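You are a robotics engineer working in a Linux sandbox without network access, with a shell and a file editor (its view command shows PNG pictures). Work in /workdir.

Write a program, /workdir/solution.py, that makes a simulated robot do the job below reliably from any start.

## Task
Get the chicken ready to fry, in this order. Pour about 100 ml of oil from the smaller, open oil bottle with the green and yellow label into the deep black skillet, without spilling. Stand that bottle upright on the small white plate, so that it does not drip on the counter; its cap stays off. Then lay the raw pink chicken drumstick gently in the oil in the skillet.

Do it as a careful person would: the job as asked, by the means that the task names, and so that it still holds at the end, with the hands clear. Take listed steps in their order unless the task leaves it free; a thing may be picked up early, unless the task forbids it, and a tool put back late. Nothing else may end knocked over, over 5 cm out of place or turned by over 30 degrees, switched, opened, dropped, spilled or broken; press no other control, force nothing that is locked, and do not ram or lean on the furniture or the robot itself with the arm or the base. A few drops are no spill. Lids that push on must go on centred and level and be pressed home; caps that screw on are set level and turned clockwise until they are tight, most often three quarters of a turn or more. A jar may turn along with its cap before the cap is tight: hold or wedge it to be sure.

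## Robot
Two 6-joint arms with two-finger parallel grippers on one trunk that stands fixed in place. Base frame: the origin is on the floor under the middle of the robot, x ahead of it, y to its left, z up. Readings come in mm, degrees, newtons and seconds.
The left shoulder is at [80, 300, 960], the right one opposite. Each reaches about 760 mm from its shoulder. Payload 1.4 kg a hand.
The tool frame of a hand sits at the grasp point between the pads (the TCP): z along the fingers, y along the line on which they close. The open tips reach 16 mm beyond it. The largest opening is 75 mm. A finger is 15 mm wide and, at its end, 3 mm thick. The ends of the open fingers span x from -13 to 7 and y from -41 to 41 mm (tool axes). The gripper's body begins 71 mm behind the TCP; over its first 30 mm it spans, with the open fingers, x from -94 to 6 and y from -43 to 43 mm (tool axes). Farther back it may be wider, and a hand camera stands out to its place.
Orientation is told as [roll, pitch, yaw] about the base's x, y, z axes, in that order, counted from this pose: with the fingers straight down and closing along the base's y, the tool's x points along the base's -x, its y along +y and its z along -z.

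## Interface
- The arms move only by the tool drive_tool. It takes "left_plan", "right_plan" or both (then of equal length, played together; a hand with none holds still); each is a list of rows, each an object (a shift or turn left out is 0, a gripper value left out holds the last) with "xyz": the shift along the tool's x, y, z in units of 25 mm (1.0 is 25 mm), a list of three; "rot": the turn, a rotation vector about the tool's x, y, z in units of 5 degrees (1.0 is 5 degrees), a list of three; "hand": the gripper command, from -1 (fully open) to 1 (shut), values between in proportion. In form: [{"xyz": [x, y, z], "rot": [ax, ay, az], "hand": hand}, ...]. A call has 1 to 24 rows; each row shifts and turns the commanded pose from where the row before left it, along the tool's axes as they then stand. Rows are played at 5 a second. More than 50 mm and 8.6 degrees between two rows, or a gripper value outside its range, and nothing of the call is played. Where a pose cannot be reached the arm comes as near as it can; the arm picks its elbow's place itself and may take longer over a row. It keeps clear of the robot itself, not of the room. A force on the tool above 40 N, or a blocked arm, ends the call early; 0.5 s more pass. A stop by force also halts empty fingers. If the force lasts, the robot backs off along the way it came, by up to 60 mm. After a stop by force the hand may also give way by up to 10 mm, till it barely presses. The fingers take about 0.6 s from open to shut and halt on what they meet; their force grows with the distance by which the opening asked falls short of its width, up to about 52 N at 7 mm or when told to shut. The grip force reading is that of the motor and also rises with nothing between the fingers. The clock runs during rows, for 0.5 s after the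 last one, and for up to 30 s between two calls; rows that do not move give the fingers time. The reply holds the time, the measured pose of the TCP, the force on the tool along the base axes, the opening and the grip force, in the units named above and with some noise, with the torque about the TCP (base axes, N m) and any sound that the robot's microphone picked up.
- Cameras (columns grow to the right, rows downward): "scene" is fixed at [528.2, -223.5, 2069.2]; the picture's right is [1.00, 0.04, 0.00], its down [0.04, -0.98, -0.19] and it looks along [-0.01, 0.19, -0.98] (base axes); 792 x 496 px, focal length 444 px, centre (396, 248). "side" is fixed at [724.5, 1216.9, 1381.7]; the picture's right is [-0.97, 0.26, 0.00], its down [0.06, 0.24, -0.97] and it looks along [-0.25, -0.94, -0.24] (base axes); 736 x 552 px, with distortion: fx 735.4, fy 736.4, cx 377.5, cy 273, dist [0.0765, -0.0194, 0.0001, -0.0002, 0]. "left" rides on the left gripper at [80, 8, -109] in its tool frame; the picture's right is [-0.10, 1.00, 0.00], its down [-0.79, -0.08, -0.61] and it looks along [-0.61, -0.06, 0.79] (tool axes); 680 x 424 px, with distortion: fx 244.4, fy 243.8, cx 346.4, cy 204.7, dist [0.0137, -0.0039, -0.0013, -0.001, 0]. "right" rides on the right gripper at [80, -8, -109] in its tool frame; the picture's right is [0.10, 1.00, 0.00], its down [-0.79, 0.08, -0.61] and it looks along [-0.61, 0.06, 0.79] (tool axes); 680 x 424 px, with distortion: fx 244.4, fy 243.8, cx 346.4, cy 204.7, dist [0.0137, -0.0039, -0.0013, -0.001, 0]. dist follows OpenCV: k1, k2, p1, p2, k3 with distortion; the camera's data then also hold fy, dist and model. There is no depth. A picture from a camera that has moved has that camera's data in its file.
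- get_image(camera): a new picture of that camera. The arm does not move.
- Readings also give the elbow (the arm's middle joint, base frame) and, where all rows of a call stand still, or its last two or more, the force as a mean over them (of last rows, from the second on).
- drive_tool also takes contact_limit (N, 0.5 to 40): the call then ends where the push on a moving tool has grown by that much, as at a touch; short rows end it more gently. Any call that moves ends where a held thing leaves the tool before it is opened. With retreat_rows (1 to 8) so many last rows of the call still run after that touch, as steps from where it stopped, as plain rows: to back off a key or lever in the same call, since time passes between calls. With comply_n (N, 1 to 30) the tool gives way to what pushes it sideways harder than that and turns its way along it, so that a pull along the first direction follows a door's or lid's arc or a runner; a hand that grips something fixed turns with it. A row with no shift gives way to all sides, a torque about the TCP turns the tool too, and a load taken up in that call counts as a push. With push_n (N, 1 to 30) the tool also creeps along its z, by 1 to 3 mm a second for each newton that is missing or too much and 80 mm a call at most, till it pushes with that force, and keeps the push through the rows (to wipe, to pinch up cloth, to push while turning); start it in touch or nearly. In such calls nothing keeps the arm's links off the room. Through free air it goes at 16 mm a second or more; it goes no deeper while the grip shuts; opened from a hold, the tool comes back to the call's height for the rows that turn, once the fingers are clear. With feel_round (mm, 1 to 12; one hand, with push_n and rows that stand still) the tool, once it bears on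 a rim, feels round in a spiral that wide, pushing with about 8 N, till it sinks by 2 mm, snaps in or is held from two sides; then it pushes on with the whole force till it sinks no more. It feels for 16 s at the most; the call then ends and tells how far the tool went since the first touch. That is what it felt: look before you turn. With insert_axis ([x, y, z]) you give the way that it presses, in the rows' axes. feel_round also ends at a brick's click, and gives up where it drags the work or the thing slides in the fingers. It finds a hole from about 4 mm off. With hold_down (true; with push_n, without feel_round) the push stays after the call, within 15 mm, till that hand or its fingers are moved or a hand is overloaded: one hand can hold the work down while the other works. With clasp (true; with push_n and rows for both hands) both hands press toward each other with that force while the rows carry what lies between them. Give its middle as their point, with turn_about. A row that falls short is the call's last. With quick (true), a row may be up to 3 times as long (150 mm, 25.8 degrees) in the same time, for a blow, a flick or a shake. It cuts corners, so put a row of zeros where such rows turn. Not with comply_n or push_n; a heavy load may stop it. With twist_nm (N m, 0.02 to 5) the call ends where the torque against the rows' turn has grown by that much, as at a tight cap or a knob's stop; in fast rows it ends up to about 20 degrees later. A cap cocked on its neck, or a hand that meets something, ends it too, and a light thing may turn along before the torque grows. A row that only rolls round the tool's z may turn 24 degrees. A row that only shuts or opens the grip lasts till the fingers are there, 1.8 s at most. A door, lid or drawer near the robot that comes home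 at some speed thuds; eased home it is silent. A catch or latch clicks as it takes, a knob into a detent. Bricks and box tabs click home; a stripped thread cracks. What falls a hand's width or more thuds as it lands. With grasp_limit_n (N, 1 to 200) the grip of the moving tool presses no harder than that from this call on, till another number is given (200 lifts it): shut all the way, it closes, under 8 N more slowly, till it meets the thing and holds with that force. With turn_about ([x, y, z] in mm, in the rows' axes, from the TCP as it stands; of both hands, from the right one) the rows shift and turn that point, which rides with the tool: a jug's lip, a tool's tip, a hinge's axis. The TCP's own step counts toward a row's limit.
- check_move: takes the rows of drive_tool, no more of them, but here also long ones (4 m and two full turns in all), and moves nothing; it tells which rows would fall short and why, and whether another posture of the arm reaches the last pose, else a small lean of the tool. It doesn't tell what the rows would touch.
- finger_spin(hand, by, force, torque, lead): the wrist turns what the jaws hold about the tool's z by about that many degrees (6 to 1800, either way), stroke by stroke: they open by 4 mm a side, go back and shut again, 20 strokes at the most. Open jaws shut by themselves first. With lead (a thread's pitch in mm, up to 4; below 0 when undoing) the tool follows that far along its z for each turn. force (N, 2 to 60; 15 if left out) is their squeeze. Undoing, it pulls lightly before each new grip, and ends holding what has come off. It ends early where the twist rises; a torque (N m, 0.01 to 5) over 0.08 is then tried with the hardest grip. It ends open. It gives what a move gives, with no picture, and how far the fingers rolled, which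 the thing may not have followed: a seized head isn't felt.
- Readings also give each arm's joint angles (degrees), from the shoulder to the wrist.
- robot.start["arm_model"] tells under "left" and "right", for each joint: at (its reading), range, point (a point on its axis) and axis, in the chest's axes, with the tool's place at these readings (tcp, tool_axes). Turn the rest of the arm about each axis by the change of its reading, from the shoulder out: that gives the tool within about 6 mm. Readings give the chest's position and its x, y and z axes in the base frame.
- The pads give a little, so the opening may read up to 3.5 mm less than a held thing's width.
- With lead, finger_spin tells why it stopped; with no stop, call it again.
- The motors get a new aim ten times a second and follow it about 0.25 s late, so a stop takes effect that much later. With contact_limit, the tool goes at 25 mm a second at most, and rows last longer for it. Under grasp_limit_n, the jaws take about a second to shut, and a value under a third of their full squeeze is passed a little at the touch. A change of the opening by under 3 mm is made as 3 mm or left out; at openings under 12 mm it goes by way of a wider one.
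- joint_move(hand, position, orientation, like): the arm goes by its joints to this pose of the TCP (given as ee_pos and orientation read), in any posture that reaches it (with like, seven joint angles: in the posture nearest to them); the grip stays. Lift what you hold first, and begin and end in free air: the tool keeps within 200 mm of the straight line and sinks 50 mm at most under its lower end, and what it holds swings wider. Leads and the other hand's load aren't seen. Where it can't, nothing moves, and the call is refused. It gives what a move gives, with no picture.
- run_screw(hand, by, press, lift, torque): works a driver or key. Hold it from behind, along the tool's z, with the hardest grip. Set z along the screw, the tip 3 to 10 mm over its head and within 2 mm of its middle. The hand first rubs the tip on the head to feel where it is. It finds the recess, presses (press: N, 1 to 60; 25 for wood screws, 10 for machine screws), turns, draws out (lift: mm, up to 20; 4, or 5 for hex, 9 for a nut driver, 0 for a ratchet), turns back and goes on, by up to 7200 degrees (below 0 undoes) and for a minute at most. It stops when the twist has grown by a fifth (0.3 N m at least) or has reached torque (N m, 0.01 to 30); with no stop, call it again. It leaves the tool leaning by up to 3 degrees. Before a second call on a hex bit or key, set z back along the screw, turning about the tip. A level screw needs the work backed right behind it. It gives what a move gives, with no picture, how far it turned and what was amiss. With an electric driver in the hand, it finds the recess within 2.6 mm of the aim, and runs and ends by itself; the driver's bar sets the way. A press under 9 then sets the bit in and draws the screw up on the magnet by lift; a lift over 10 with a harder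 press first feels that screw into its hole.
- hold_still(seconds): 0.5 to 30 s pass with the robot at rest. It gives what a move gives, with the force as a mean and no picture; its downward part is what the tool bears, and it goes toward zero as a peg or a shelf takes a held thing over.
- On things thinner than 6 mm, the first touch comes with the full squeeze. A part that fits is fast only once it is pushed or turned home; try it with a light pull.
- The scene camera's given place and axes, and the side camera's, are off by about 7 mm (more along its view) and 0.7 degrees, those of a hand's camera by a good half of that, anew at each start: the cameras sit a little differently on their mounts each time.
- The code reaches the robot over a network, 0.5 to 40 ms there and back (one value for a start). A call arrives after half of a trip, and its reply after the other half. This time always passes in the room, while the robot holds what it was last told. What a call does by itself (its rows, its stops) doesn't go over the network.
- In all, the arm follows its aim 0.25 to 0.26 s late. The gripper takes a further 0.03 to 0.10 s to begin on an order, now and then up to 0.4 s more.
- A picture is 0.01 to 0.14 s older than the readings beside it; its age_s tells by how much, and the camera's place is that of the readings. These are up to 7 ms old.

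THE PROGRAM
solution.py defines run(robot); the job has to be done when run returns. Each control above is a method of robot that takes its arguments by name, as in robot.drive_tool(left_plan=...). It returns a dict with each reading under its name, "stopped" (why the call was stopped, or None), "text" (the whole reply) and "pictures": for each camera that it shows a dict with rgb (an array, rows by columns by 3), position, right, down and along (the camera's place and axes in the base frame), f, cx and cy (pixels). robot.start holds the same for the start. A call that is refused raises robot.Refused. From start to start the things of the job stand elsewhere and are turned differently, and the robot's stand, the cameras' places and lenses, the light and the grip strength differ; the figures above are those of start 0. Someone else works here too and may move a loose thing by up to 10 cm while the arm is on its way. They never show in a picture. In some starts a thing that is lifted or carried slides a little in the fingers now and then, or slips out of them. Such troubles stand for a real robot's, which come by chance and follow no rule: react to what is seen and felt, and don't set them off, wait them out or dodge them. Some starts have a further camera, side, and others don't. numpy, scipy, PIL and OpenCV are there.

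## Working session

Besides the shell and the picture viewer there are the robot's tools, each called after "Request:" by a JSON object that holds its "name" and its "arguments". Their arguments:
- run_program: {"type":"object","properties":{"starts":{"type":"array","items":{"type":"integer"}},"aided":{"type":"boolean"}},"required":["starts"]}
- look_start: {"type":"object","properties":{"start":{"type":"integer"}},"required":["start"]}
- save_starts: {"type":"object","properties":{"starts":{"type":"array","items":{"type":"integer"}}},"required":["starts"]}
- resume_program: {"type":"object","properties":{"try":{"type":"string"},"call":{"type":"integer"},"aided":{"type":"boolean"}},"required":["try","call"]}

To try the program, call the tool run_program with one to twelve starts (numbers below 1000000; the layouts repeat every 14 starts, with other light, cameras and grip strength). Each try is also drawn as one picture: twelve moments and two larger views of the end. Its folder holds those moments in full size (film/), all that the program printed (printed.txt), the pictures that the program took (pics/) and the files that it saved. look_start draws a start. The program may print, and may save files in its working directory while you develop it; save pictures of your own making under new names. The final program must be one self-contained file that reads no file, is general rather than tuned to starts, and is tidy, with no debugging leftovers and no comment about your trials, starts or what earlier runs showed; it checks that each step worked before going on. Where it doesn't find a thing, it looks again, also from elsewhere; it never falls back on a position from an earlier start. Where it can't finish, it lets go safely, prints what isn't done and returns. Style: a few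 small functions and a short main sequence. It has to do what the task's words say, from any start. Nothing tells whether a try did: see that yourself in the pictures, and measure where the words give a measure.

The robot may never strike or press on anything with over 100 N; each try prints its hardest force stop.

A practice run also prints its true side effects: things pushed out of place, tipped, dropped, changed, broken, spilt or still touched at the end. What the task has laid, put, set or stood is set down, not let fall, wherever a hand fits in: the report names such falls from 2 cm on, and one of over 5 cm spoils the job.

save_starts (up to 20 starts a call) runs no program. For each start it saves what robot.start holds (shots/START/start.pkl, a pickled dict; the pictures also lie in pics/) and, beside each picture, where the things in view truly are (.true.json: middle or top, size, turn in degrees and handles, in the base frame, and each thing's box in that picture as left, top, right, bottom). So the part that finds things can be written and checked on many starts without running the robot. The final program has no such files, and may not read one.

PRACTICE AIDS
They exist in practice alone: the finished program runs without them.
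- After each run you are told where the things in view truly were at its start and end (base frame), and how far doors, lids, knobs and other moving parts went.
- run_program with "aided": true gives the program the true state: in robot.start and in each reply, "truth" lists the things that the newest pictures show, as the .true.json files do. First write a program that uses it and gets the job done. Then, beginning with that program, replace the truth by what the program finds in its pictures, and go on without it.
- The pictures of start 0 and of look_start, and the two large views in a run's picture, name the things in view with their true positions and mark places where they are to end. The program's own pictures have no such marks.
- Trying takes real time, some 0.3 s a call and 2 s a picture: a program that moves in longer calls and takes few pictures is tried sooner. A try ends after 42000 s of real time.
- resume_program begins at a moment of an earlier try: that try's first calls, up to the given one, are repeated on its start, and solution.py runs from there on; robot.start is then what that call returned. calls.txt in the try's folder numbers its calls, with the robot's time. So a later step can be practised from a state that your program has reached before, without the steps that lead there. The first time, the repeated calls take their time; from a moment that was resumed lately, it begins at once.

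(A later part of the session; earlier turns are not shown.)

Request:
{"name": "run_program", "arguments": {"starts": [1,2,5,11,12,13,0,9], "aided": true}}

```text
start 1: the program ran to its end; ended at 188 s after 134 calls; force stops 0; side effects: none; picture: runs/034_start1/film.png
truly, at the start (base frame, mm): oil bottle middle [525.0, -205.0, 1031.0], turned -9.0 degrees; deep skillet middle [641.0, -11.0, 962.0], turned 0.0 degrees; side plate middle [482.0, -403.0, 925.0], turned -167.0 degrees; chicken drumstick middle [482.0, 287.0, 938.0], turned 0.0 degrees; chicken tray middle [500.0, 330.0, 929.0], turned 90.0 degrees; biscuit middle [398.0, 535.0, 931.0]; biscuit middle [517.0, 531.0, 931.0]; right pan cupboard drawer middle [537.0, 320.0, 783.0], slid to 0.0 (shut 0.0, open 360.0); lid middle [500.0, -700.0, 991.0], turned 0.0 degrees; biscuit middle [398.0, 630.0, 931.0]; sour cream tub middle [500.0, -700.0, 954.0], turned 0.0 degrees; right baking cupboard drawer middle [537.0, -458.0, 783.0], slid to 0.0 (shut 0.0, open 360.0); biscuit middle [514.0, 628.0, 931.0]; baking sheet middle [462.0, 678.0, 926.0], turned -1.0 degrees
truly, at the end (base frame, mm): oil bottle middle [525.0, -205.0, 1031.0], turned -9.0 degrees; deep skillet middle [641.0, -11.0, 962.0], turned 0.0 degrees; side plate middle [482.0, -403.0, 925.0], turned -167.0 degrees; chicken drumstick middle [534.0, 32.0, 939.0], turned -66.0 degrees; chicken tray middle [507.0, 323.0, 929.0], turned 90.0 degrees; biscuit middle [398.0, 535.0, 931.0]; biscuit middle [517.0, 531.0, 931.0]; biscuit middle [398.0, 630.0, 931.0]; biscuit middle [514.0, 628.0, 931.0]; right pan cupboard drawer middle [537.0, 320.0, 783.0], slid to 0.0 (shut 0.0, open 360.0); baking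 sheet middle [462.0, 678.0, 926.0], turned -1.0 degrees; biscuit middle [396.0, 726.0, 931.0]; lid middle [500.0, -700.0, 991.0], turned 0.0 degrees
truly, parts that move: right pan cupboard drawer slides from 0 (shut) to 360 (open) mm: 0 at the start, 0 to 0 on the way, 0 at the end; right baking cupboard drawer slides from 0 (shut) to 360 (open) mm: 0 at the start, 0 to 0 on the way, 0 at the end; left baking cupboard drawer slides from 0 (shut) to 360 (open) mm: 0 at the start, 0 to 0 on the way, 0 at the end
pick: the drumstick lay too near the tray's rim for a finger to pass

start 2: the program ran to its end; ended at 302 s after 209 calls; force stops 0; side effects: none; picture: runs/034_start2/film.png
truly, at the start (base frame, mm): oil bottle middle [565.0, -179.0, 1031.0], turned 0.0 degrees; deep skillet middle [570.0, 61.0, 962.0], turned -176.0 degrees; side plate middle [535.0, -362.0, 925.0], turned -153.0 degrees; chicken drumstick middle [532.0, 287.0, 938.0], turned 0.0 degrees; chicken tray middle [550.0, 330.0, 929.0], turned 90.0 degrees; biscuit middle [448.0, 535.0, 931.0]; right pan cupboard drawer middle [587.0, 320.0, 783.0], slid to 0.0 (shut 0.0, open 360.0); right baking cupboard drawer middle [587.0, -458.0, 783.0], slid to 0.0 (shut 0.0, open 360.0); biscuit middle [567.0, 531.0, 931.0]; biscuit middle [448.0, 630.0, 931.0]; left baking cupboard drawer middle [587.0, -83.0, 783.0], slid to 0.0 (shut 0.0, open 360.0); biscuit middle [564.0, 628.0, 931.0]; baking sheet middle [512.0, 678.0, 926.0], turned -1.0 degrees
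truly, at the end (base frame, mm): oil bottle middle [565.0, -179.0, 1031.0], turned 0.0 degrees; deep skillet middle [570.0, 61.0, 962.0], turned -176.0 degrees; side plate middle [535.0, -362.0, 925.0], turned -153.0 degrees; chicken drumstick middle [650.0, 105.0, 939.0], turned -24.0 degrees; biscuit middle [448.0, 535.0, 931.0]; chicken tray middle [548.0, 319.0, 929.0], turned 91.0 degrees; biscuit middle [448.0, 630.0, 931.0]; biscuit middle [567.0, 531.0, 931.0]
truly, parts that move: right pan cupboard drawer slides from 0 (shut) to 360 (open) mm: 0 at the start, 0 to 0 on the way, 0 at the end; right baking cupboard drawer slides from 0 (shut) to 360 (open) mm: 0 at the start, 0 to 0 on the way, 0 at the end; left baking cupboard drawer slides from 0 (shut) to 360 (open) mm: 0 at the start, 0 to 0 on the way, 0 at the end
pick: the drumstick lay too near the tray's rim for a finger to pass
pick: the drumstick lay too near the tray's rim for a finger to pass
pick: stopped in row 11 (left hand): the held thing left the tool; the commanded pose is now the measured one
lay: the skillet is out of reach with this grip

start 5: the program ran to its end; ended at 237 s after 165 calls; force stops 0; side effects: none; picture: runs/034_start5/film.png
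truly, at the start (base frame, mm): oil bottle middle [565.0, -79.0, 1031.0], turned 0.0 degrees; deep skillet middle [691.0, 89.0, 962.0], turned 0.0 degrees; side plate middle [536.0, -260.0, 925.0], turned 112.0 degrees; chicken drumstick middle [532.0, 387.0, 938.0], turned 0.0 degrees; chicken tray middle [550.0, 430.0, 929.0], turned 90.0 degrees; right baking cupboard drawer middle [587.0, -358.0, 783.0], slid to 0.0 (shut 0.0, open 360.0); right pan cupboard drawer middle [587.0, 420.0, 783.0], slid to 0.0 (shut 0.0, open 360.0); biscuit middle [448.0, 635.0, 931.0]; sour cream tub middle [550.0, -600.0, 954.0], turned 0.0 degrees; lid middle [550.0, -600.0, 991.0], turned 0.0 degrees; left baking cupboard drawer middle [587.0, 17.0, 783.0], slid to 0.0 (shut 0.0, open 360.0); biscuit middle [567.0, 631.0, 931.0]
truly, at the end (base frame, mm): oil bottle middle [565.0, -79.0, 1031.0], turned 0.0 degrees; deep skillet middle [691.0, 89.0, 962.0], turned 0.0 degrees; side plate middle [536.0, -260.0, 925.0], turned 112.0 degrees; chicken drumstick middle [558.0, 77.0, 939.0], turned -38.0 degrees; chicken tray middle [549.0, 425.0, 929.0], turned 90.0 degrees; lid middle [550.0, -600.0, 991.0], turned 0.0 degrees; sour cream tub middle [550.0, -600.0, 954.0], turned 0.0 degrees; biscuit middle [448.0, 635.0, 931.0]; right baking cupboard drawer middle [587.0, -358.0, 783.0], slid to 0.0 (shut 0.0, open 360.0)
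truly, parts that move: right baking cupboard drawer slides from 0 (shut) to 360 (open) mm: 0 at the start, 0 to 0 on the way, 0 at the end; right pan cupboard drawer slides from 0 (shut) to 360 (open) mm: 0 at the start, 0 to 0 on the way, 0 at the end; left baking cupboard drawer slides from 0 (shut) to 360 (open) mm: 0 at the start, 0 to 0 on the way, 0 at the end
pick: the drumstick lay too near the tray's rim for a finger to pass
pick: the drumstick lay too near the tray's rim for a finger to pass

start 11: the program ran to its end; ended at 234 s after 166 calls; force stops 0; side effects: none; picture: runs/034_start11/film.png
truly, at the start (base frame, mm): oil bottle middle [561.0, 309.0, 1031.0], turned 45.0 degrees; deep skillet middle [531.0, 516.0, 962.0], turned 45.0 degrees; side plate middle [705.0, 144.0, 925.0], turned -116.0 degrees; chicken drumstick middle [209.0, 614.0, 938.0], turned 45.0 degrees; chicken tray middle [191.0, 658.0, 929.0], turned 135.0 degrees; right pan cupboard drawer middle [224.0, 677.0, 783.0], slid to 0.0 (shut 0.0, open 360.0); left baking cupboard drawer middle [509.0, 392.0, 783.0], slid to 0.0 (shut 0.0, open 360.0); biscuit middle [-26.0, 730.0, 931.0]; biscuit middle [61.0, 811.0, 931.0]
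truly, at the end (base frame, mm): oil bottle middle [561.0, 309.0, 1031.0], turned 45.0 degrees; deep skillet middle [531.0, 516.0, 962.0], turned 45.0 degrees; side plate middle [705.0, 144.0, 925.0], turned -116.0 degrees; chicken drumstick middle [420.0, 470.0, 939.0], turned 3.0 degrees; chicken tray middle [188.0, 663.0, 929.0], turned 135.0 degrees; left baking cupboard drawer middle [509.0, 392.0, 783.0], slid to 0.0 (shut 0.0, open 360.0)
truly, parts that move: right pan cupboard drawer slides from 0 (shut) to 360 (open) mm: 0 at the start, 0 to 0 on the way, 0 at the end; left baking cupboard drawer slides from 0 (shut) to 360 (open) mm: 0 at the start, 0 to 0 on the way, 0 at the end
pick: the drumstick lay too near the tray's rim for a finger to pass
pick: the drumstick lay too near the tray's rim for a finger to pass

start 12: the program ran to its end; ended at 300 s after 217 calls; force stops 0; side effects: none; picture: runs/034_start12/film.png
truly, at the start (base frame, mm): oil bottle middle [309.0, -561.0, 1031.0], turned -45.0 degrees; deep skillet middle [516.0, -531.0, 962.0], turned -45.0 degrees; side plate middle [128.0, -650.0, 925.0], turned 103.0 degrees; chicken drumstick middle [614.0, -209.0, 938.0], turned -45.0 degrees; left baking cupboard drawer middle [392.0, -509.0, 783.0], slid to 0.0 (shut 0.0, open 360.0); wooden spoon middle [382.0, -877.0, 923.0], turned 138.0 degrees; potato masher middle [297.0, -948.0, 945.0], turned 131.0 degrees
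truly, at the end (base frame, mm): oil bottle middle [309.0, -561.0, 1031.0], turned -45.0 degrees; deep skillet middle [516.0, -531.0, 962.0], turned -45.0 degrees; side plate middle [128.0, -650.0, 925.0], turned 103.0 degrees; chicken drumstick middle [448.0, -422.0, 939.0], turned -63.0 degrees; left baking cupboard drawer middle [392.0, -509.0, 783.0], slid to 0.0 (shut 0.0, open 360.0); chicken tray middle [660.0, -198.0, 929.0], turned 45.0 degrees
truly, parts that move: left baking cupboard drawer slides from 0 (shut) to 360 (open) mm: 0 at the start, 0 to 0 on the way, 0 at the end; right pan cupboard drawer slides from 0 (shut) to 360 (open) mm: 0 at the start, 0 to 0 on the way, 0 at the end; left pan cupboard drawer slides from 0 (shut) to 360 (open) mm: 0 at the start, 0 to 0 on the way, 0 at the end
pick: the drumstick lay too near the tray's rim for a finger to pass
pick: stopped in row 9 (right hand): the held thing left the tool; the commanded pose is now the measured one
pick: the drumstick lay too near the tray's rim for a finger to pass
pick: stopped in row 10 (right hand): the held thing left the tool; the commanded pose is now the measured one

start 13: the program ran to its end; ended at 249 s after 175 calls; force stops 0; side effects: none; picture: runs/034_start13/film.png
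truly, at the start (base frame, mm): oil bottle middle [704.0, -155.0, 1031.0], turned 8.0 degrees; deep skillet middle [741.0, 39.0, 962.0], turned 0.0 degrees; side plate middle [580.0, -352.0, 925.0], turned 140.0 degrees; chicken drumstick middle [582.0, 337.0, 938.0], turned 0.0 degrees; chicken tray middle [600.0, 380.0, 929.0], turned 90.0 degrees; biscuit middle [498.0, 585.0, 931.0]; right pan cupboard drawer middle [637.0, 370.0, 783.0], slid to 0.0 (shut 0.0, open 360.0); right baking cupboard drawer middle [637.0, -408.0, 783.0], slid to 0.0 (shut 0.0, open 360.0); biscuit middle [617.0, 581.0, 931.0]; biscuit middle [498.0, 680.0, 931.0]; left baking cupboard drawer middle [637.0, -33.0, 783.0], slid to 0.0 (shut 0.0, open 360.0)
truly, at the end (base frame, mm): oil bottle middle [704.0, -155.0, 1031.0], turned 8.0 degrees; deep skillet middle [741.0, 39.0, 962.0], turned 0.0 degrees; side plate middle [580.0, -352.0, 925.0], turned 140.0 degrees; chicken drumstick middle [621.0, 41.0, 939.0], turned -26.0 degrees; chicken tray middle [600.0, 366.0, 929.0], turned 91.0 degrees; biscuit middle [498.0, 585.0, 931.0]
truly, parts that move: right pan cupboard drawer slides from 0 (shut) to 360 (open) mm: 0 at the start, 0 to 0 on the way, 0 at the end; right baking cupboard drawer slides from 0 (shut) to 360 (open) mm: 0 at the start, 0 to 0 on the way, 0 at the end; left baking cupboard drawer slides from 0 (shut) to 360 (open) mm: 0 at the start, 0 to 0 on the way, 0 at the end
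pick: the drumstick lay too near the tray's rim for a finger to pass
pick: the drumstick lay too near the tray's rim for a finger to pass

start 0: the program ran to its end; ended at 241 s after 164 calls; force stops 0; side effects: none; picture: runs/034_start0/film.png
truly, at the start (base frame, mm): oil bottle middle [492.0, -184.0, 1031.0], turned -31.0 degrees; deep skillet middle [691.0, 39.0, 962.0], turned 0.0 degrees; side plate middle [514.0, -379.0, 925.0], turned 104.0 degrees; chicken drumstick middle [532.0, 337.0, 938.0], turned 0.0 degrees; chicken tray middle [550.0, 380.0, 929.0], turned 90.0 degrees; right pan cupboard drawer middle [587.0, 370.0, 783.0], slid to 0.0 (shut 0.0, open 360.0); right baking cupboard drawer middle [587.0, -408.0, 783.0], slid to 0.0 (shut 0.0, open 360.0); biscuit middle [448.0, 585.0, 931.0]; biscuit middle [567.0, 581.0, 931.0]; left baking cupboard drawer middle [587.0, -33.0, 783.0], slid to 0.0 (shut 0.0, open 360.0); biscuit middle [448.0, 680.0, 931.0]; sour cream tub middle [550.0, -650.0, 954.0], turned 0.0 degrees; lid middle [550.0, -650.0, 991.0], turned 0.0 degrees
truly, at the end (base frame, mm): oil bottle middle [492.0, -184.0, 1031.0], turned -31.0 degrees; deep skillet middle [691.0, 39.0, 962.0], turned 0.0 degrees; side plate middle [514.0, -379.0, 925.0], turned 104.0 degrees; chicken drumstick middle [558.0, 32.0, 939.0], turned -42.0 degrees; chicken tray middle [546.0, 368.0, 929.0], turned 90.0 degrees; biscuit middle [448.0, 585.0, 931.0]; lid middle [550.0, -650.0, 991.0], turned 0.0 degrees; biscuit middle [567.0, 581.0, 931.0]; biscuit middle [448.0, 680.0, 931.0]
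truly, parts that move: right pan cupboard drawer slides from 0 (shut) to 360 (open) mm: 0 at the start, 0 to 0 on the way, 0 at the end; right baking cupboard drawer slides from 0 (shut) to 360 (open) mm: 0 at the start, 0 to 0 on the way, 0 at the end; left baking cupboard drawer slides from 0 (shut) to 360 (open) mm: 0 at the start, 0 to 0 on the way, 0 at the end
pick: the drumstick lay too near the tray's rim for a finger to pass
pick: the drumstick lay too near the tray's rim for a finger to pass

start 9: the program ran to its end; ended at 280 s after 202 calls; force stops 0; side effects: none; picture: runs/034_start9/film.png
truly, at the start (base frame, mm): oil bottle middle [515.0, -129.0, 1031.0], turned 0.0 degrees; deep skillet middle [641.0, 39.0, 962.0], turned 0.0 degrees; side plate middle [479.0, -322.0, 925.0], turned -66.0 degrees; chicken drumstick middle [482.0, 337.0, 938.0], turned 0.0 degrees; chicken tray middle [500.0, 380.0, 929.0], turned 90.0 degrees; biscuit middle [398.0, 585.0, 931.0]; lid middle [500.0, -650.0, 991.0], turned 0.0 degrees; sour cream tub middle [500.0, -650.0, 954.0], turned 0.0 degrees; right pan cupboard drawer middle [537.0, 370.0, 783.0], slid to 0.0 (shut 0.0, open 360.0); biscuit middle [517.0, 581.0, 931.0]; right baking cupboard drawer middle [537.0, -408.0, 783.0], slid to 0.0 (shut 0.0, open 360.0); biscuit middle [398.0, 680.0, 931.0]; biscuit middle [514.0, 678.0, 931.0]
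truly, at the end (base frame, mm): oil bottle middle [515.0, -129.0, 1031.0], turned 0.0 degrees; deep skillet middle [641.0, 39.0, 962.0], turned 0.0 degrees; side plate middle [479.0, -322.0, 925.0], turned -66.0 degrees; chicken drumstick middle [517.0, 46.0, 939.0], turned -30.0 degrees; chicken tray middle [490.0, 403.0, 929.0], turned 89.0 degrees; biscuit middle [398.0, 585.0, 931.0]; biscuit middle [517.0, 581.0, 931.0]; lid middle [500.0, -650.0, 991.0], turned 0.0 degrees; biscuit middle [398.0, 680.0, 931.0]; sour cream tub middle [500.0, -650.0, 954.0], turned 0.0 degrees; right baking cupboard drawer middle [537.0, -408.0, 783.0], slid to 0.0 (shut 0.0, open 360.0); right pan cupboard drawer middle [537.0, 370.0, 783.0], slid to 0.0 (shut 0.0, open 360.0)
truly, parts that move: right pan cupboard drawer slides from 0 (shut) to 360 (open) mm: 0 at the start, 0 to 0 on the way, 0 at the end; right baking cupboard drawer slides from 0 (shut) to 360 (open) mm: 0 at the start, 0 to 0 on the way, 0 at the end; left baking cupboard drawer slides from 0 (shut) to 360 (open) mm: 0 at the start, 0 to 0 on the way, 0 at the end
pick: the drumstick lay too near the tray's rim for a finger to pass
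pick: the drumstick lay too near the tray's rim for a finger to pass
pick: the drumstick lay too near the tray's rim for a finger to pass
pick: stopped in row 8 (left hand): the held thing left the tool; the commanded pose is now the measured one
```

```bash
cd /workdir; for s in 1 2 5 11; do echo "== $s"; grep -E "TRUTH|nudge|PRINT|rim |meat grip|setup|holding" runs/034_start$s/log.txt | grep -v "nudge over" | sed -e 's/the drumstick lay too near.*/NUDGED/' -e 's/stopped in row.*/SLIP/' | awk '/ nudge /{printf "%s[%s %s|%s %s] ", ($4=="0"?"      nudge ":""), $5,$6,$7,$8; if($4=="36")print ""; next}{print}' | cut -c1-200; done
```

```text
== 1
  10.9 p1 meat grip left (55 0 0)
  10.9 p2 rim 111.7 59.2 [0.0 -1.0 0.0]
  36.0 p6 setup 22 NUDGED
  42.8 p7 TRUTH set up gap 39.2 skew -10.0 drum (477.0 259.0 938.0) -10.0 0 tray (500.0 329.0 929.0) 90.0 0
  42.8 p8 TRUTH before pick gap 39.2 skew -10.0 drum (477.0 259.0 938.0) -10.0 0 tray (500.0 329.0 929.0) 90.0 0
  42.8 p9 meat grip left (55 12 0)
  42.8 p10 rim 199.8 23.8 [-0.1 -1.0 0.0]
      nudge [-3.9 13.5|-0.9 0.8] [7.7 -6.6|11.9 -12.8] [19.4 -6.3|22.2 -6.2] [27.0 -3.9|29.8 0.0] [36.3 0.3|38.7 3.9] 
  67.9 p14 PRINT pick: NUDGED
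  74.6 p15 TRUTH before pick gap 83.2 skew -10.0 drum (479.0 304.0 938.0) -10.0 0 tray (500.0 330.0 929.0) 90.0 0
  74.6 p16 meat grip left (55 -12 0)
  74.6 p17 rim 38.0 67.8 [-0.1 -1.0 0.0]
  90.2 p21 holding 43.8 [473.1 315.4 947.6]
  93.8 p22 TRUTH lifted gap 88.3 skew -8.0 drum (481.0 307.0 1035.0) -8.0 0 tray (502.0 327.0 929.0) 90.0 0
  95.3 p22 holding 43.8 [472.7 316.7 1045.7]
 109.6 p23 TRUTH put back gap 83.2 skew -6.0 drum (489.0 314.0 938.0) -7.0 0 tray (508.0 338.0 929.0) 89.0 0
 109.6 p24 meat grip left (55 0 0)
 109.6 p25 rim 56.2 69.5 [-0.1 -1.0 0.0]
 134.9 p29 setup 16 NUDGED
 141.7 p30 TRUTH set up gap 62.7 skew -4.0 drum (484.0 278.0 938.0) -4.0 0 tray (507.0 322.0 929.0) 90.0 0
 141.7 p31 TRUTH before pick gap 62.7 skew -4.0 drum (484.0 278.0 938.0) -4.0 0 tray (507.0 322.0 929.0) 90.0 0
 141.7 p32 meat grip left (55 12 0)
 141.7 p33 rim 114.3 61.0 [-0.0 -1.0 0.0]
 156.6 p37 holding 44.6 [474.3 285.5 953.0]
 159.3 p38 TRUTH lifted gap 68.5 skew -6.0 drum (481.0 284.0 1034.0) -6.0 1 tray (507.0 323.0 929.0) 90.0 0
 160.8 p38 holding 44.6 [471.2 286.7 1048.6]
 162.3 p38 holding 44.6 [471.2 286.7 1048.6]
 170.9 p40 holding 44.6 [525.0 37.9 1050.2]
 188.1 p42 TRUTH end gap -164.1 skew -66.0 drum (534.0 32.0 939.0) -66.0 0 tray (507.0 323.0 929.0) 90.0 0
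== 2
  16.4 p1 meat grip left (45 0 0)
  16.4 p2 rim 110.5 59.0 [0.0 -1.0 0.0]
  42.3 p6 setup 10 NUDGED
  49.6 p7 TRUTH set up gap 35.4 skew 19.0 drum (540.0 262.0 938.0) 20.0 0 tray (550.0 324.0 929.0) 91.0 0
  49.6 p8 TRUTH before pick gap 35.4 skew 19.0 drum (540.0 262.0 938.0) 20.0 0 tray (550.0 324.0 929.0) 91.0 0
  49.6 p9 meat grip left (45 12 0)
  49.6 p10 rim 104.2 33.8 [0.4 -0.9 0.0]
      nudge [-2.3 4.3|-2.5 -1.2] [2.5 -4.7|8.8 -5.5] [19.6 -4.1|24.3 -0.8] [28.1 -0.2|31.7 3.4] [36.7 0.4|39.7 3.6] 
  76.3 p15 PRINT pick: NUDGED
  83.8 p16 TRUTH before pick gap 73.4 skew 0.0 drum (530.0 293.0 938.0) 1.0 0 tray (550.0 325.0 929.0) 91.0 0
  83.8 p17 meat grip left (45 -12 0)
  83.8 p18 rim 107.2 70.2 [0.1 -1.0 0.0]
 100.3 p22 holding 46.9 [512.4 293.2 933.2]
 104.1 p23 TRUTH lifted gap 71.5 skew 2.0 drum (531.0 292.0 1039.0) 3.0 1 tray (550.0 325.0 929.0) 91.0 0
 105.7 p23 holding 46.9 [512.5 293.8 1034.6]
 121.4 p24 TRUTH put back gap 71.9 skew 1.0 drum (534.0 292.0 938.0) 2.0 0 tray (550.0 325.0 929.0) 91.0 0
 121.4 p25 meat grip left (45 -12 0)
 121.4 p26 rim 111.6 67.2 [0.1 -1.0 0.0]
 147.2 p30 setup 20 NUDGED
 154.7 p31 TRUTH set up gap 31.8 skew 8.0 drum (540.0 248.0 938.0) 9.0 0 tray (549.0 318.0 929.0) 91.0 0
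 154.7 p32 TRUTH before pick gap 31.8 skew 8.0 drum (540.0 248.0 938.0) 9.0 0 tray (549.0 318.0 929.0) 91.0 0
 154.7 p33 meat grip left (45 12 0)
 154.7 p34 rim 111.7 29.8 [0.2 -1.0 0.0]
      nudge [-2.9 8.4|-2.3 0.4] [3.2 -5.0|9.6 -7.9] [20.1 -6.0|24.4 -2.9] [27.1 -1.0|31.2 3.2] [36.2 1.3|40.1 4.2] 
 180.9 p38 PRINT pick: NUDGED
 188.4 p39 TRUTH before pick gap 74.4 skew -10.0 drum (534.0 284.0 938.0) -9.0 0 tray (549.0 319.0 929.0) 91.0 0
 188.4 p40 meat grip left (45 12 0)
 188.4 p41 rim 115.0 67.8 [-0.1 -1.0 0.0]
 204.8 p45 holding 45.9 [517.1 289.9 934.8]
 207.9 p45 PRINT pick: SLIP
 213.3 p46 TRUTH before pick gap 76.0 skew -11.0 drum (526.0 285.0 938.0) -10.0 0 tray (549.0 319.0 929.0) 91.0 0
 213.3 p47 meat grip left (45 -12 0)
 213.3 p48 rim 118.1 69.8 [-0.1 -1.0 0.0]
 230.3 p52 holding 41.8 [534.3 286.5 930.1]
 234.0 p53 TRUTH lifted gap 76.0 skew -11.0 drum (527.0 284.0 1037.0) -10.0 1 tray (548.0 318.0 929.0) 91.0 0
 235.5 p53 holding 41.8 [535.2 287.3 1029.3]
 237.0 p53 holding 41.8 [535.3 287.3 1029.4]
 239.3 p53 holding 41.8 [535.3 287.1 1029.6]
 255.2 p53 PRINT lay: the skillet is out of reach with this grip
 255.2 p55 meat grip left (45 24 0)
 255.2 p56 rim 118.0 69.8 [-0.1 -1.0 0.0]
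 272.2 p60 holding 44.5 [508.5 291.2 937.8]
 281.8 p62 holding 44.5 [627.1 114.7 1032.9]
 301.2 p64 TRUTH end gap -100.6 skew -25.0 drum (650.0 105.0 939.0) -24.0 0 tray (548.0 319.0 929.0) 91.0 0
== 5
  16.3 p1 meat grip left (55 0 0)
  16.3 p2 rim 131.7 58.2 [0.0 -1.0 0.0]
  44.6 p6 setup 22 NUDGED
  52.4 p7 TRUTH set up gap 28.9 skew -7.0 drum (531.0 350.0 938.0) -7.0 0 tray (550.0 429.0 929.0) 90.0 0
  52.4 p8 TRUTH before pick gap 28.9 skew -7.0 drum (531.0 350.0 938.0) -7.0 0 tray (550.0 429.0 929.0) 90.0 0
  52.4 p9 meat grip left (55 12 0)
  52.4 p10 rim 125.4 25.2 [-0.1 -1.0 0.0]
      nudge [0.3 10.1|-1.4 -0.7] [3.8 4.3|7.3 -10.7] [19.6 -9.5|21.5 -15.0] [26.1 -8.2|28.9 -5.4] [35.7 -1.1|38.8 2.8] 
  78.6 p14 PRINT pick: NUDGED
  86.1 p15 TRUTH before pick gap 67.8 skew -19.0 drum (539.0 386.0 938.0) -19.0 0 tray (551.0 431.0 929.0) 90.0 0
  86.1 p16 meat grip left (50 -12 0)
  86.1 p17 rim 122.4 59.5 [-0.3 -1.0 0.0]
 102.4 p21 holding 48.0 [524.0 379.6 928.0]
 106.2 p22 TRUTH lifted gap 63.6 skew -16.0 drum (538.0 382.0 1034.0) -16.0 1 tray (550.0 430.0 929.0) 90.0 0
 107.7 p22 holding 48.0 [524.6 380.7 1024.9]
 124.0 p23 TRUTH put back gap 61.0 skew -17.0 drum (538.0 379.0 938.0) -17.0 0 tray (550.0 430.0 929.0) 90.0 0
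 124.0 p24 meat grip left (55 0 0)
 124.0 p25 rim 127.1 53.2 [-0.3 -1.0 0.0]
 149.4 p30 setup 16 NUDGED
 156.8 p31 TRUTH set up gap 28.5 skew -6.0 drum (533.0 347.0 938.0) -6.0 0 tray (549.0 426.0 929.0) 90.0 0
 156.8 p32 TRUTH before pick gap 28.5 skew -6.0 drum (533.0 347.0 938.0) -6.0 0 tray (549.0 426.0 929.0) 90.0 0
 156.8 p33 meat grip left (55 12 0)
 156.8 p34 rim 113.5 25.2 [-0.1 -1.0 0.0]
      nudge [0.0 9.5|-2.0 -0.8] [3.7 6.1|6.9 -10.3] [18.8 -10.7|21.3 -16.4] [25.3 -10.1|29.4 -5.7] [36.2 -2.8|40.1 4.4] 
 182.8 p38 PRINT pick: NUDGED
 190.2 p39 TRUTH before pick gap 70.2 skew -20.0 drum (540.0 384.0 938.0) -20.0 0 tray (549.0 427.0 929.0) 90.0 0
 190.2 p40 meat grip left (50 -12 0)
 190.2 p41 rim 129.6 62.5 [-0.3 -1.0 0.0]
 205.8 p45 holding 48.0 [525.9 378.0 927.4]
 209.4 p46 TRUTH lifted gap 66.6 skew -16.0 drum (538.0 380.0 1033.0) -16.0 1 tray (549.0 425.0 929.0) 90.0 0
 211.0 p46 holding 48.0 [526.1 379.1 1023.1]
 212.5 p46 holding 48.0 [526.2 379.1 1023.2]
 219.9 p48 holding 48.0 [547.2 95.4 1030.3]
 236.4 p50 TRUTH end gap -228.2 skew -38.0 drum (558.0 77.0 939.0) -38.0 0 tray (549.0 425.0 929.0) 90.0 0
== 11
  13.2 p1 meat grip left (65 0 0)
  13.2 p2 rim 116.1 56.5 [0.8 -0.7 0.0]
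  39.7 p7 setup 14 NUDGED
  47.3 p8 TRUTH set up gap 33.1 skew 8.0 drum (232.0 597.0 938.0) 53.0 0 tray (193.0 655.0 929.0) 135.0 0
  47.3 p9 TRUTH before pick gap 33.1 skew 8.0 drum (232.0 597.0 938.0) 53.0 0 tray (193.0 655.0 929.0) 135.0 0
  47.3 p10 meat grip left (65 12 0)
  47.3 p11 rim 77.3 31.8 [0.8 -0.5 0.0]
      nudge [-2.4 3.3|-1.8 0.4] [6.8 -0.6|9.7 -2.9] [19.2 -0.6|20.8 -2.3] [26.8 -1.2|28.6 -1.7] [35.8 -0.7|37.8 -0.6] 
  74.1 p16 PRINT pick: NUDGED
  82.1 p17 TRUTH before pick gap 70.9 skew 2.0 drum (201.0 616.0 938.0) 47.0 0 tray (193.0 655.0 929.0) 135.0 0
  82.1 p18 meat grip left (60 -12 0)
  82.1 p19 rim 116.2 67.5 [0.8 -0.6 0.0]
  98.6 p24 holding 45.6 [177.3 620.2 949.5]
 101.2 p25 TRUTH lifted gap 74.2 skew 1.0 drum (200.0 616.0 1031.0) 46.0 1 tray (195.0 654.0 929.0) 135.0 0
 102.8 p25 holding 45.6 [177.9 617.7 1042.5]
 117.7 p26 TRUTH put back gap 71.6 skew 2.0 drum (196.0 622.0 938.0) 47.0 0 tray (189.0 661.0 929.0) 135.0 0
 117.7 p27 meat grip left (55 -12 0)
 117.7 p28 rim 115.6 68.5 [0.8 -0.6 0.0]
 145.8 p33 setup 24 NUDGED
 153.8 p34 TRUTH set up gap 39.1 skew -15.0 drum (221.0 590.0 938.0) 30.0 0 tray (190.0 661.0 929.0) 135.0 0
 153.8 p35 TRUTH before pick gap 39.1 skew -15.0 drum (221.0 590.0 938.0) 30.0 0 tray (190.0 661.0 929.0) 135.0 0
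 153.8 p36 meat grip left (60 0 0)
 153.8 p37 rim 153.7 30.0 [0.6 -0.8 0.0]
      nudge [-1.4 2.0|-0.5 0.4] [4.8 -0.7|9.9 -1.6] [19.0 -2.6|23.1 -1.0] [27.9 -0.5|31.2 1.6] [34.4 -0.1|39.2 2.0] 
 180.2 p42 PRINT pick: NUDGED
 187.6 p43 TRUTH before pick gap 76.2 skew -23.0 drum (204.0 622.0 938.0) 22.0 0 tray (189.0 661.0 929.0) 135.0 0
 187.6 p44 meat grip left (70 12 0)
 187.6 p45 rim 116.0 66.8 [0.4 -0.9 0.0]
 204.4 p50 holding 45.2 [180.0 632.1 949.3]
 206.9 p51 TRUTH lifted gap 78.0 skew -24.0 drum (201.0 624.0 1032.0) 21.0 0 tray (188.0 663.0 929.0) 135.0 0
 208.5 p51 holding 45.2 [180.0 629.6 1043.9]
 210.1 p51 holding 45.2 [180.0 629.7 1043.9]
 216.8 p53 holding 45.2 [404.2 477.0 1050.9]
 233.2 p55 TRUTH end gap -179.5 skew -42.0 drum (420.0 470.0 939.0) 3.0 0 tray (188.0 663.0 929.0) 135.0 0
```

```bash
cd /workdir; for s in 12 13 0 9; do echo "== $s"; grep -E "TRUTH|nudge|PRINT|rim |meat grip|setup|holding" runs/034_start$s/log.txt | grep -v "nudge over" | sed -e 's/the drumstick lay too near.*/NUDGED/' -e 's/stopped in row.*/SLIP/' | awk '/ nudge /{printf "%s[%s %s|%s %s] ", ($4=="0"?"      nudge ":""), $5,$6,$7,$8; if($4=="36")print ""; next}{print}' | cut -c1-200; done
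```

```text
== 12
  12.9 p1 meat grip right (60 24 0)
  12.9 p2 rim 108.8 60.0 [-0.7 -0.7 0.0]
  40.6 p7 setup 14 NUDGED
  48.9 p8 TRUTH set up gap 32.4 skew 7.0 drum (587.0 -230.0 938.0) -37.0 0 tray (651.0 -195.0 929.0) 46.0 0
  48.9 p9 TRUTH before pick gap 32.4 skew 7.0 drum (587.0 -230.0 938.0) -37.0 0 tray (651.0 -195.0 929.0) 46.0 0
  48.9 p10 meat grip right (60 12 0)
  48.9 p11 rim 106.7 30.8 [-0.6 -0.8 0.0]
      nudge [0.3 3.4|-0.9 7.7] [4.3 7.3|7.8 4.3] [18.6 0.5|21.5 -3.0] [26.9 -0.1|30.0 -3.6] [35.9 0.1|39.1 -3.5] 
  75.8 p16 PRINT pick: NUDGED
  83.9 p17 TRUTH before pick gap 65.6 skew 4.0 drum (606.0 -202.0 938.0) -40.0 0 tray (652.0 -194.0 929.0) 46.0 0
  83.9 p18 meat grip right (50 12 0)
  83.9 p19 rim 114.2 63.5 [-0.6 -0.8 0.0]
 101.2 p24 holding 45.6 [590.9 -185.6 954.6]
 104.7 p24 PRINT pick: SLIP
 111.0 p25 TRUTH before pick gap 54.0 skew 0.0 drum (591.0 -205.0 938.0) -44.0 0 tray (653.0 -194.0 929.0) 46.0 0
 111.0 p26 meat grip right (55 12 0)
 111.0 p27 rim 107.6 51.2 [-0.7 -0.7 0.0]
 128.0 p32 holding 45.4 [582.6 -184.0 952.2]
 131.7 p33 TRUTH lifted gap 26.9 skew -1.0 drum (563.0 -209.0 1039.0) -46.0 3 tray (657.0 -192.0 929.0) 45.0 0
 133.2 p33 holding 45.1 [550.3 -191.5 1056.0]
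 149.7 p34 TRUTH put back gap 60.9 skew -1.0 drum (598.0 -205.0 938.0) -46.0 0 tray (654.0 -198.0 929.0) 45.0 0
 149.7 p35 meat grip right (50 12 0)
 149.7 p36 rim 113.5 59.0 [-0.7 -0.7 0.0]
 177.8 p41 setup 24 NUDGED
 185.7 p42 TRUTH set up gap 36.7 skew -11.0 drum (575.0 -223.0 938.0) -56.0 0 tray (654.0 -199.0 929.0) 45.0 0
 185.7 p43 TRUTH before pick gap 36.7 skew -11.0 drum (575.0 -223.0 938.0) -56.0 0 tray (654.0 -199.0 929.0) 45.0 0
 185.7 p44 meat grip right (50 12 0)
 185.7 p45 rim 98.9 21.8 [-0.8 -0.6 0.0]
      nudge [-1.6 4.1|-0.7 7.0] [5.9 6.9|9.9 2.9] [18.8 5.0|22.0 -4.1] [26.7 -0.1|30.2 -9.1] [34.7 -5.6|39.5 -9.0] 
 213.6 p50 PRINT pick: NUDGED
 221.1 p51 TRUTH before pick gap 70.6 skew -25.0 drum (602.0 -208.0 938.0) -70.0 0 tray (655.0 -198.0 929.0) 45.0 0
 221.1 p52 meat grip right (90 -24 180)
 221.1 p53 rim 92.1 62.0 [-0.9 -0.4 0.0]
 239.6 p58 holding 47.3 [603.1 -179.0 958.7]
 242.7 p58 PRINT pick: SLIP
 251.7 p59 TRUTH before pick gap 56.5 skew -27.0 drum (583.0 -208.0 938.0) -72.0 0 tray (657.0 -198.0 929.0) 45.0 0
 251.7 p60 meat grip right (70 24 0)
 251.7 p61 rim 101.5 48.0 [-0.9 -0.4 0.0]
 268.6 p66 holding 42.6 [591.1 -185.0 955.9]
 272.6 p67 TRUTH lifted gap 45.2 skew -33.0 drum (565.0 -206.0 1044.0) -78.0 1 tray (660.0 -198.0 929.0) 45.0 0
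 274.2 p67 holding 42.6 [557.7 -190.8 1062.1]
 275.7 p67 holding 42.6 [557.7 -190.8 1062.0]
 283.8 p69 holding 42.6 [434.3 -420.9 1056.1]
 300.0 p71 TRUTH end gap -195.9 skew -18.0 drum (448.0 -422.0 939.0) -63.0 0 tray (660.0 -198.0 929.0) 45.0 0
== 13
  16.6 p1 meat grip left (45 -12 0)
  16.6 p2 rim 140.8 57.0 [0.0 -1.0 0.0]
  42.8 p7 setup 14 NUDGED
  50.5 p8 TRUTH set up gap 33.7 skew 11.0 drum (586.0 305.0 938.0) 12.0 0 tray (599.0 372.0 929.0) 91.0 0
  50.5 p9 TRUTH before pick gap 33.7 skew 11.0 drum (586.0 305.0 938.0) 12.0 0 tray (599.0 372.0 929.0) 91.0 0
  50.5 p10 meat grip left (45 12 0)
  50.5 p11 rim 131.0 31.8 [0.2 -1.0 0.0]
      nudge [-1.7 6.1|-2.9 -0.9] [3.1 -0.2|7.8 -7.0] [19.0 -11.4|22.7 -6.9] [27.4 -3.5|30.8 4.5] [36.5 0.6|39.4 7.9] 
  77.3 p16 PRINT pick: NUDGED
  85.2 p17 TRUTH before pick gap 69.4 skew -5.0 drum (582.0 336.0 938.0) -4.0 0 tray (599.0 374.0 929.0) 91.0 0
  85.2 p18 meat grip left (45 -12 0)
  85.2 p19 rim 141.7 64.2 [-0.0 -1.0 0.0]
 102.2 p24 holding 47.4 [563.1 335.1 939.1]
 105.9 p25 TRUTH lifted gap 66.1 skew -2.0 drum (582.0 333.0 1036.0) -1.0 1 tray (599.0 373.0 929.0) 91.0 0
 107.4 p25 holding 47.4 [563.6 334.8 1038.3]
 124.2 p26 TRUTH put back gap 67.1 skew -2.0 drum (584.0 334.0 938.0) -1.0 0 tray (599.0 373.0 929.0) 91.0 0
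 124.2 p27 meat grip left (45 12 0)
 124.2 p28 rim 146.8 62.0 [0.0 -1.0 0.0]
 151.7 p32 setup 24 NUDGED
 159.5 p33 TRUTH set up gap 30.1 skew -2.0 drum (587.0 290.0 938.0) -1.0 0 tray (600.0 366.0 929.0) 91.0 0
 159.5 p34 TRUTH before pick gap 30.1 skew -2.0 drum (587.0 290.0 938.0) -1.0 0 tray (600.0 366.0 929.0) 91.0 0
 159.5 p35 meat grip left (45 -12 0)
 159.5 p36 rim 146.2 28.0 [0.0 -1.0 0.0]
      nudge [-0.7 3.2|-1.5 -5.1] [2.7 2.7|8.2 -8.3] [13.6 3.1|23.6 -11.1] [28.4 3.3|37.0 -14.2] [34.8 3.4|44.6 -17.5] 
 188.3 p41 PRINT pick: NUDGED
 196.0 p42 TRUTH before pick gap 65.1 skew -14.0 drum (584.0 320.0 938.0) -13.0 0 tray (600.0 366.0 929.0) 91.0 0
 196.0 p43 meat grip left (45 0 0)
 196.0 p44 rim 134.3 54.2 [-0.2 -1.0 0.0]
 212.5 p48 holding 47.7 [568.8 322.8 932.3]
 216.1 p49 TRUTH lifted gap 64.1 skew -14.0 drum (584.0 319.0 1031.0) -13.0 1 tray (600.0 366.0 929.0) 91.0 0
 217.7 p49 holding 47.7 [568.6 322.5 1027.7]
 219.2 p49 holding 47.7 [568.7 322.5 1028.0]
 228.4 p51 holding 47.7 [596.5 56.9 1031.4]
 249.0 p53 TRUTH end gap -209.4 skew -27.0 drum (621.0 41.0 939.0) -26.0 0 tray (600.0 366.0 929.0) 91.0 0
== 0
  16.6 p1 meat grip left (55 0 0)
  16.6 p2 rim 140.5 58.2 [0.0 -1.0 0.0]
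  43.9 p6 setup 22 NUDGED
  51.6 p7 TRUTH set up gap 30.5 skew -6.0 drum (531.0 302.0 938.0) -6.0 0 tray (550.0 379.0 929.0) 90.0 0
  51.6 p8 TRUTH before pick gap 30.5 skew -6.0 drum (531.0 302.0 938.0) -6.0 0 tray (550.0 379.0 929.0) 90.0 0
  51.6 p9 meat grip left (50 12 0)
  51.6 p10 rim 126.2 26.5 [-0.1 -1.0 0.0]
      nudge [-1.0 4.0|-1.7 -5.4] [5.9 0.3|8.3 -9.4] [17.8 -2.1|20.4 -9.8] [27.4 -4.5|29.6 -7.7] [36.8 -3.7|38.3 -3.2] 
  78.0 p14 PRINT pick: NUDGED
  85.1 p15 TRUTH before pick gap 67.1 skew -42.0 drum (536.0 326.0 938.0) -42.0 0 tray (550.0 380.0 929.0) 90.0 0
  85.1 p16 meat grip left (50 0 0)
  85.1 p17 rim 147.1 63.5 [-0.6 -0.8 0.0]
 101.4 p21 holding 48.0 [522.9 334.1 925.2]
 105.1 p22 TRUTH lifted gap 66.1 skew -39.0 drum (537.0 325.0 1034.0) -39.0 1 tray (550.0 379.0 929.0) 90.0 0
 106.7 p22 holding 48.0 [523.9 335.1 1021.8]
 122.7 p23 TRUTH put back gap 64.4 skew -40.0 drum (537.0 323.0 938.0) -40.0 0 tray (550.0 379.0 929.0) 90.0 0
 122.7 p24 meat grip left (50 0 0)
 122.7 p25 rim 127.7 60.0 [-0.6 -0.8 0.0]
 149.5 p29 setup 16 NUDGED
 157.3 p30 TRUTH set up gap 33.4 skew -13.0 drum (522.0 291.0 938.0) -13.0 0 tray (546.0 368.0 929.0) 90.0 0
 157.3 p31 TRUTH before pick gap 33.4 skew -13.0 drum (522.0 291.0 938.0) -13.0 0 tray (546.0 368.0 929.0) 90.0 0
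 157.3 p32 meat grip left (50 12 0)
 157.3 p33 rim 141.4 26.0 [-0.2 -1.0 0.0]
      nudge [-1.4 6.8|-1.1 -5.9] [6.6 -6.0|9.3 -12.7] [19.5 -6.5|20.7 -6.7] [26.4 -2.7|28.2 -0.2] [34.8 -0.1|37.9 2.5] 
 184.5 p37 PRINT pick: NUDGED
 191.9 p38 TRUTH before pick gap 77.1 skew -25.0 drum (531.0 331.0 938.0) -25.0 0 tray (546.0 369.0 929.0) 90.0 0
 191.9 p39 meat grip left (50 -12 0)
 191.9 p40 rim 137.9 68.0 [-0.4 -0.9 0.0]
 209.0 p45 holding 47.5 [517.3 333.6 929.1]
 212.7 p46 TRUTH lifted gap 75.4 skew -23.0 drum (530.0 329.0 1030.0) -23.0 1 tray (546.0 368.0 929.0) 90.0 0
 214.2 p46 holding 47.5 [516.0 334.5 1022.0]
 215.8 p46 holding 47.5 [516.1 334.5 1022.1]
 222.6 p48 holding 47.5 [546.8 54.9 1021.4]
 240.7 p50 TRUTH end gap -214.9 skew -42.0 drum (558.0 32.0 939.0) -42.0 0 tray (546.0 368.0 929.0) 90.0 0
== 9
  10.7 p1 meat grip left (60 0 0)
  10.7 p2 rim 133.5 60.2 [0.1 -1.0 0.0]
  37.2 p6 setup 10 NUDGED
  44.1 p7 TRUTH set up gap 33.2 skew 12.0 drum (490.0 301.0 938.0) 13.0 0 tray (499.0 368.0 929.0) 91.0 0
  44.1 p8 TRUTH before pick gap 33.2 skew 12.0 drum (490.0 301.0 938.0) 13.0 0 tray (499.0 368.0 929.0) 91.0 0
  44.1 p9 meat grip left (55 12 0)
  44.1 p10 rim 126.0 32.0 [0.3 -1.0 0.0]
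      nudge [0.2 4.2|-1.6 -4.6] [4.0 0.7|7.2 -8.8] [15.9 -9.1|21.2 -9.5] [29.5 -4.8|32.2 -0.5] [35.8 0.8|38.7 4.3] 
  69.3 p14 PRINT pick: NUDGED
  76.1 p15 TRUTH before pick gap 67.5 skew -3.0 drum (484.0 330.0 938.0) -2.0 0 tray (499.0 369.0 929.0) 91.0 0
  76.1 p16 meat grip left (60 -12 0)
  76.1 p17 rim 142.3 67.0 [0.0 -1.0 0.0]
  91.5 p21 holding 47.2 [469.3 327.7 943.8]
  94.8 p22 TRUTH lifted gap 62.6 skew -3.0 drum (482.0 324.0 1034.0) -2.0 4 tray (499.0 368.0 929.0) 91.0 0
  96.3 p22 holding 46.4 [467.6 327.1 1041.1]
 110.8 p23 TRUTH put back gap 64.5 skew -3.0 drum (486.0 326.0 938.0) -2.0 0 tray (499.0 368.0 929.0) 91.0 0
 110.8 p24 meat grip left (60 -12 0)
 110.8 p25 rim 152.2 63.0 [0.0 -1.0 0.0]
 135.5 p29 setup 20 NUDGED
 142.1 p30 TRUTH set up gap 28.0 skew -9.0 drum (484.0 285.0 938.0) -8.0 0 tray (499.0 366.0 929.0) 91.0 0
 142.1 p31 TRUTH before pick gap 28.0 skew -9.0 drum (484.0 285.0 938.0) -8.0 0 tray (499.0 366.0 929.0) 91.0 0
 142.1 p32 meat grip left (60 0 0)
 142.1 p33 rim 152.2 23.5 [-0.1 -1.0 0.0]
      nudge [0.2 9.4|-0.1 1.1] [2.9 8.3|8.7 -8.3] [13.2 8.0|23.8 -16.6] [20.8 7.6|37.6 -24.5] [35.7 7.1|52.8 -32.1] 
 170.4 p37 PRINT pick: NUDGED
 177.0 p38 TRUTH before pick gap 27.7 skew -8.0 drum (467.0 324.0 938.0) -10.0 0 tray (487.0 404.0 929.0) 88.0 0
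 177.0 p39 meat grip left (60 12 0)
 177.0 p40 rim 146.3 24.5 [-0.1 -1.0 0.0]
      nudge [-0.3 13.1|-0.9 2.6] [2.7 11.4|8.3 -10.5] [17.4 -9.2|23.6 -22.0] [25.9 -8.2|33.2 -12.8] [39.2 -8.0|43.4 -4.6] 
 202.4 p44 PRINT pick: NUDGED
 209.3 p45 TRUTH before pick gap 71.7 skew -30.0 drum (474.0 359.0 938.0) -31.0 0 tray (490.0 404.0 929.0) 89.0 0
 209.3 p46 meat grip left (50 -12 0)
 209.3 p47 rim 117.1 65.2 [-0.5 -0.9 0.0]
 225.8 p51 holding 45.0 [457.7 368.5 953.0]
 228.3 p51 PRINT pick: SLIP
 233.6 p52 TRUTH before pick gap 78.7 skew -33.0 drum (467.0 364.0 938.0) -34.0 0 tray (489.0 403.0 929.0) 89.0 0
 233.6 p53 meat grip left (55 0 0)
 233.6 p54 rim 43.7 64.5 [-0.5 -0.9 0.0]
 249.3 p58 holding 47.0 [453.1 370.0 938.7]
 252.6 p59 TRUTH lifted gap 75.9 skew -31.0 drum (465.0 362.0 1034.0) -32.0 1 tray (490.0 403.0 929.0) 89.0 0
 254.1 p59 holding 47.0 [452.2 371.2 1035.9]
 255.7 p59 holding 47.0 [452.3 371.2 1035.9]
 262.9 p61 holding 47.0 [503.5 55.5 1039.8]
 280.2 p63 TRUTH end gap -239.8 skew -29.0 drum (517.0 46.0 939.0) -30.0 0 tray (490.0 403.0 929.0) 89.0 0
```

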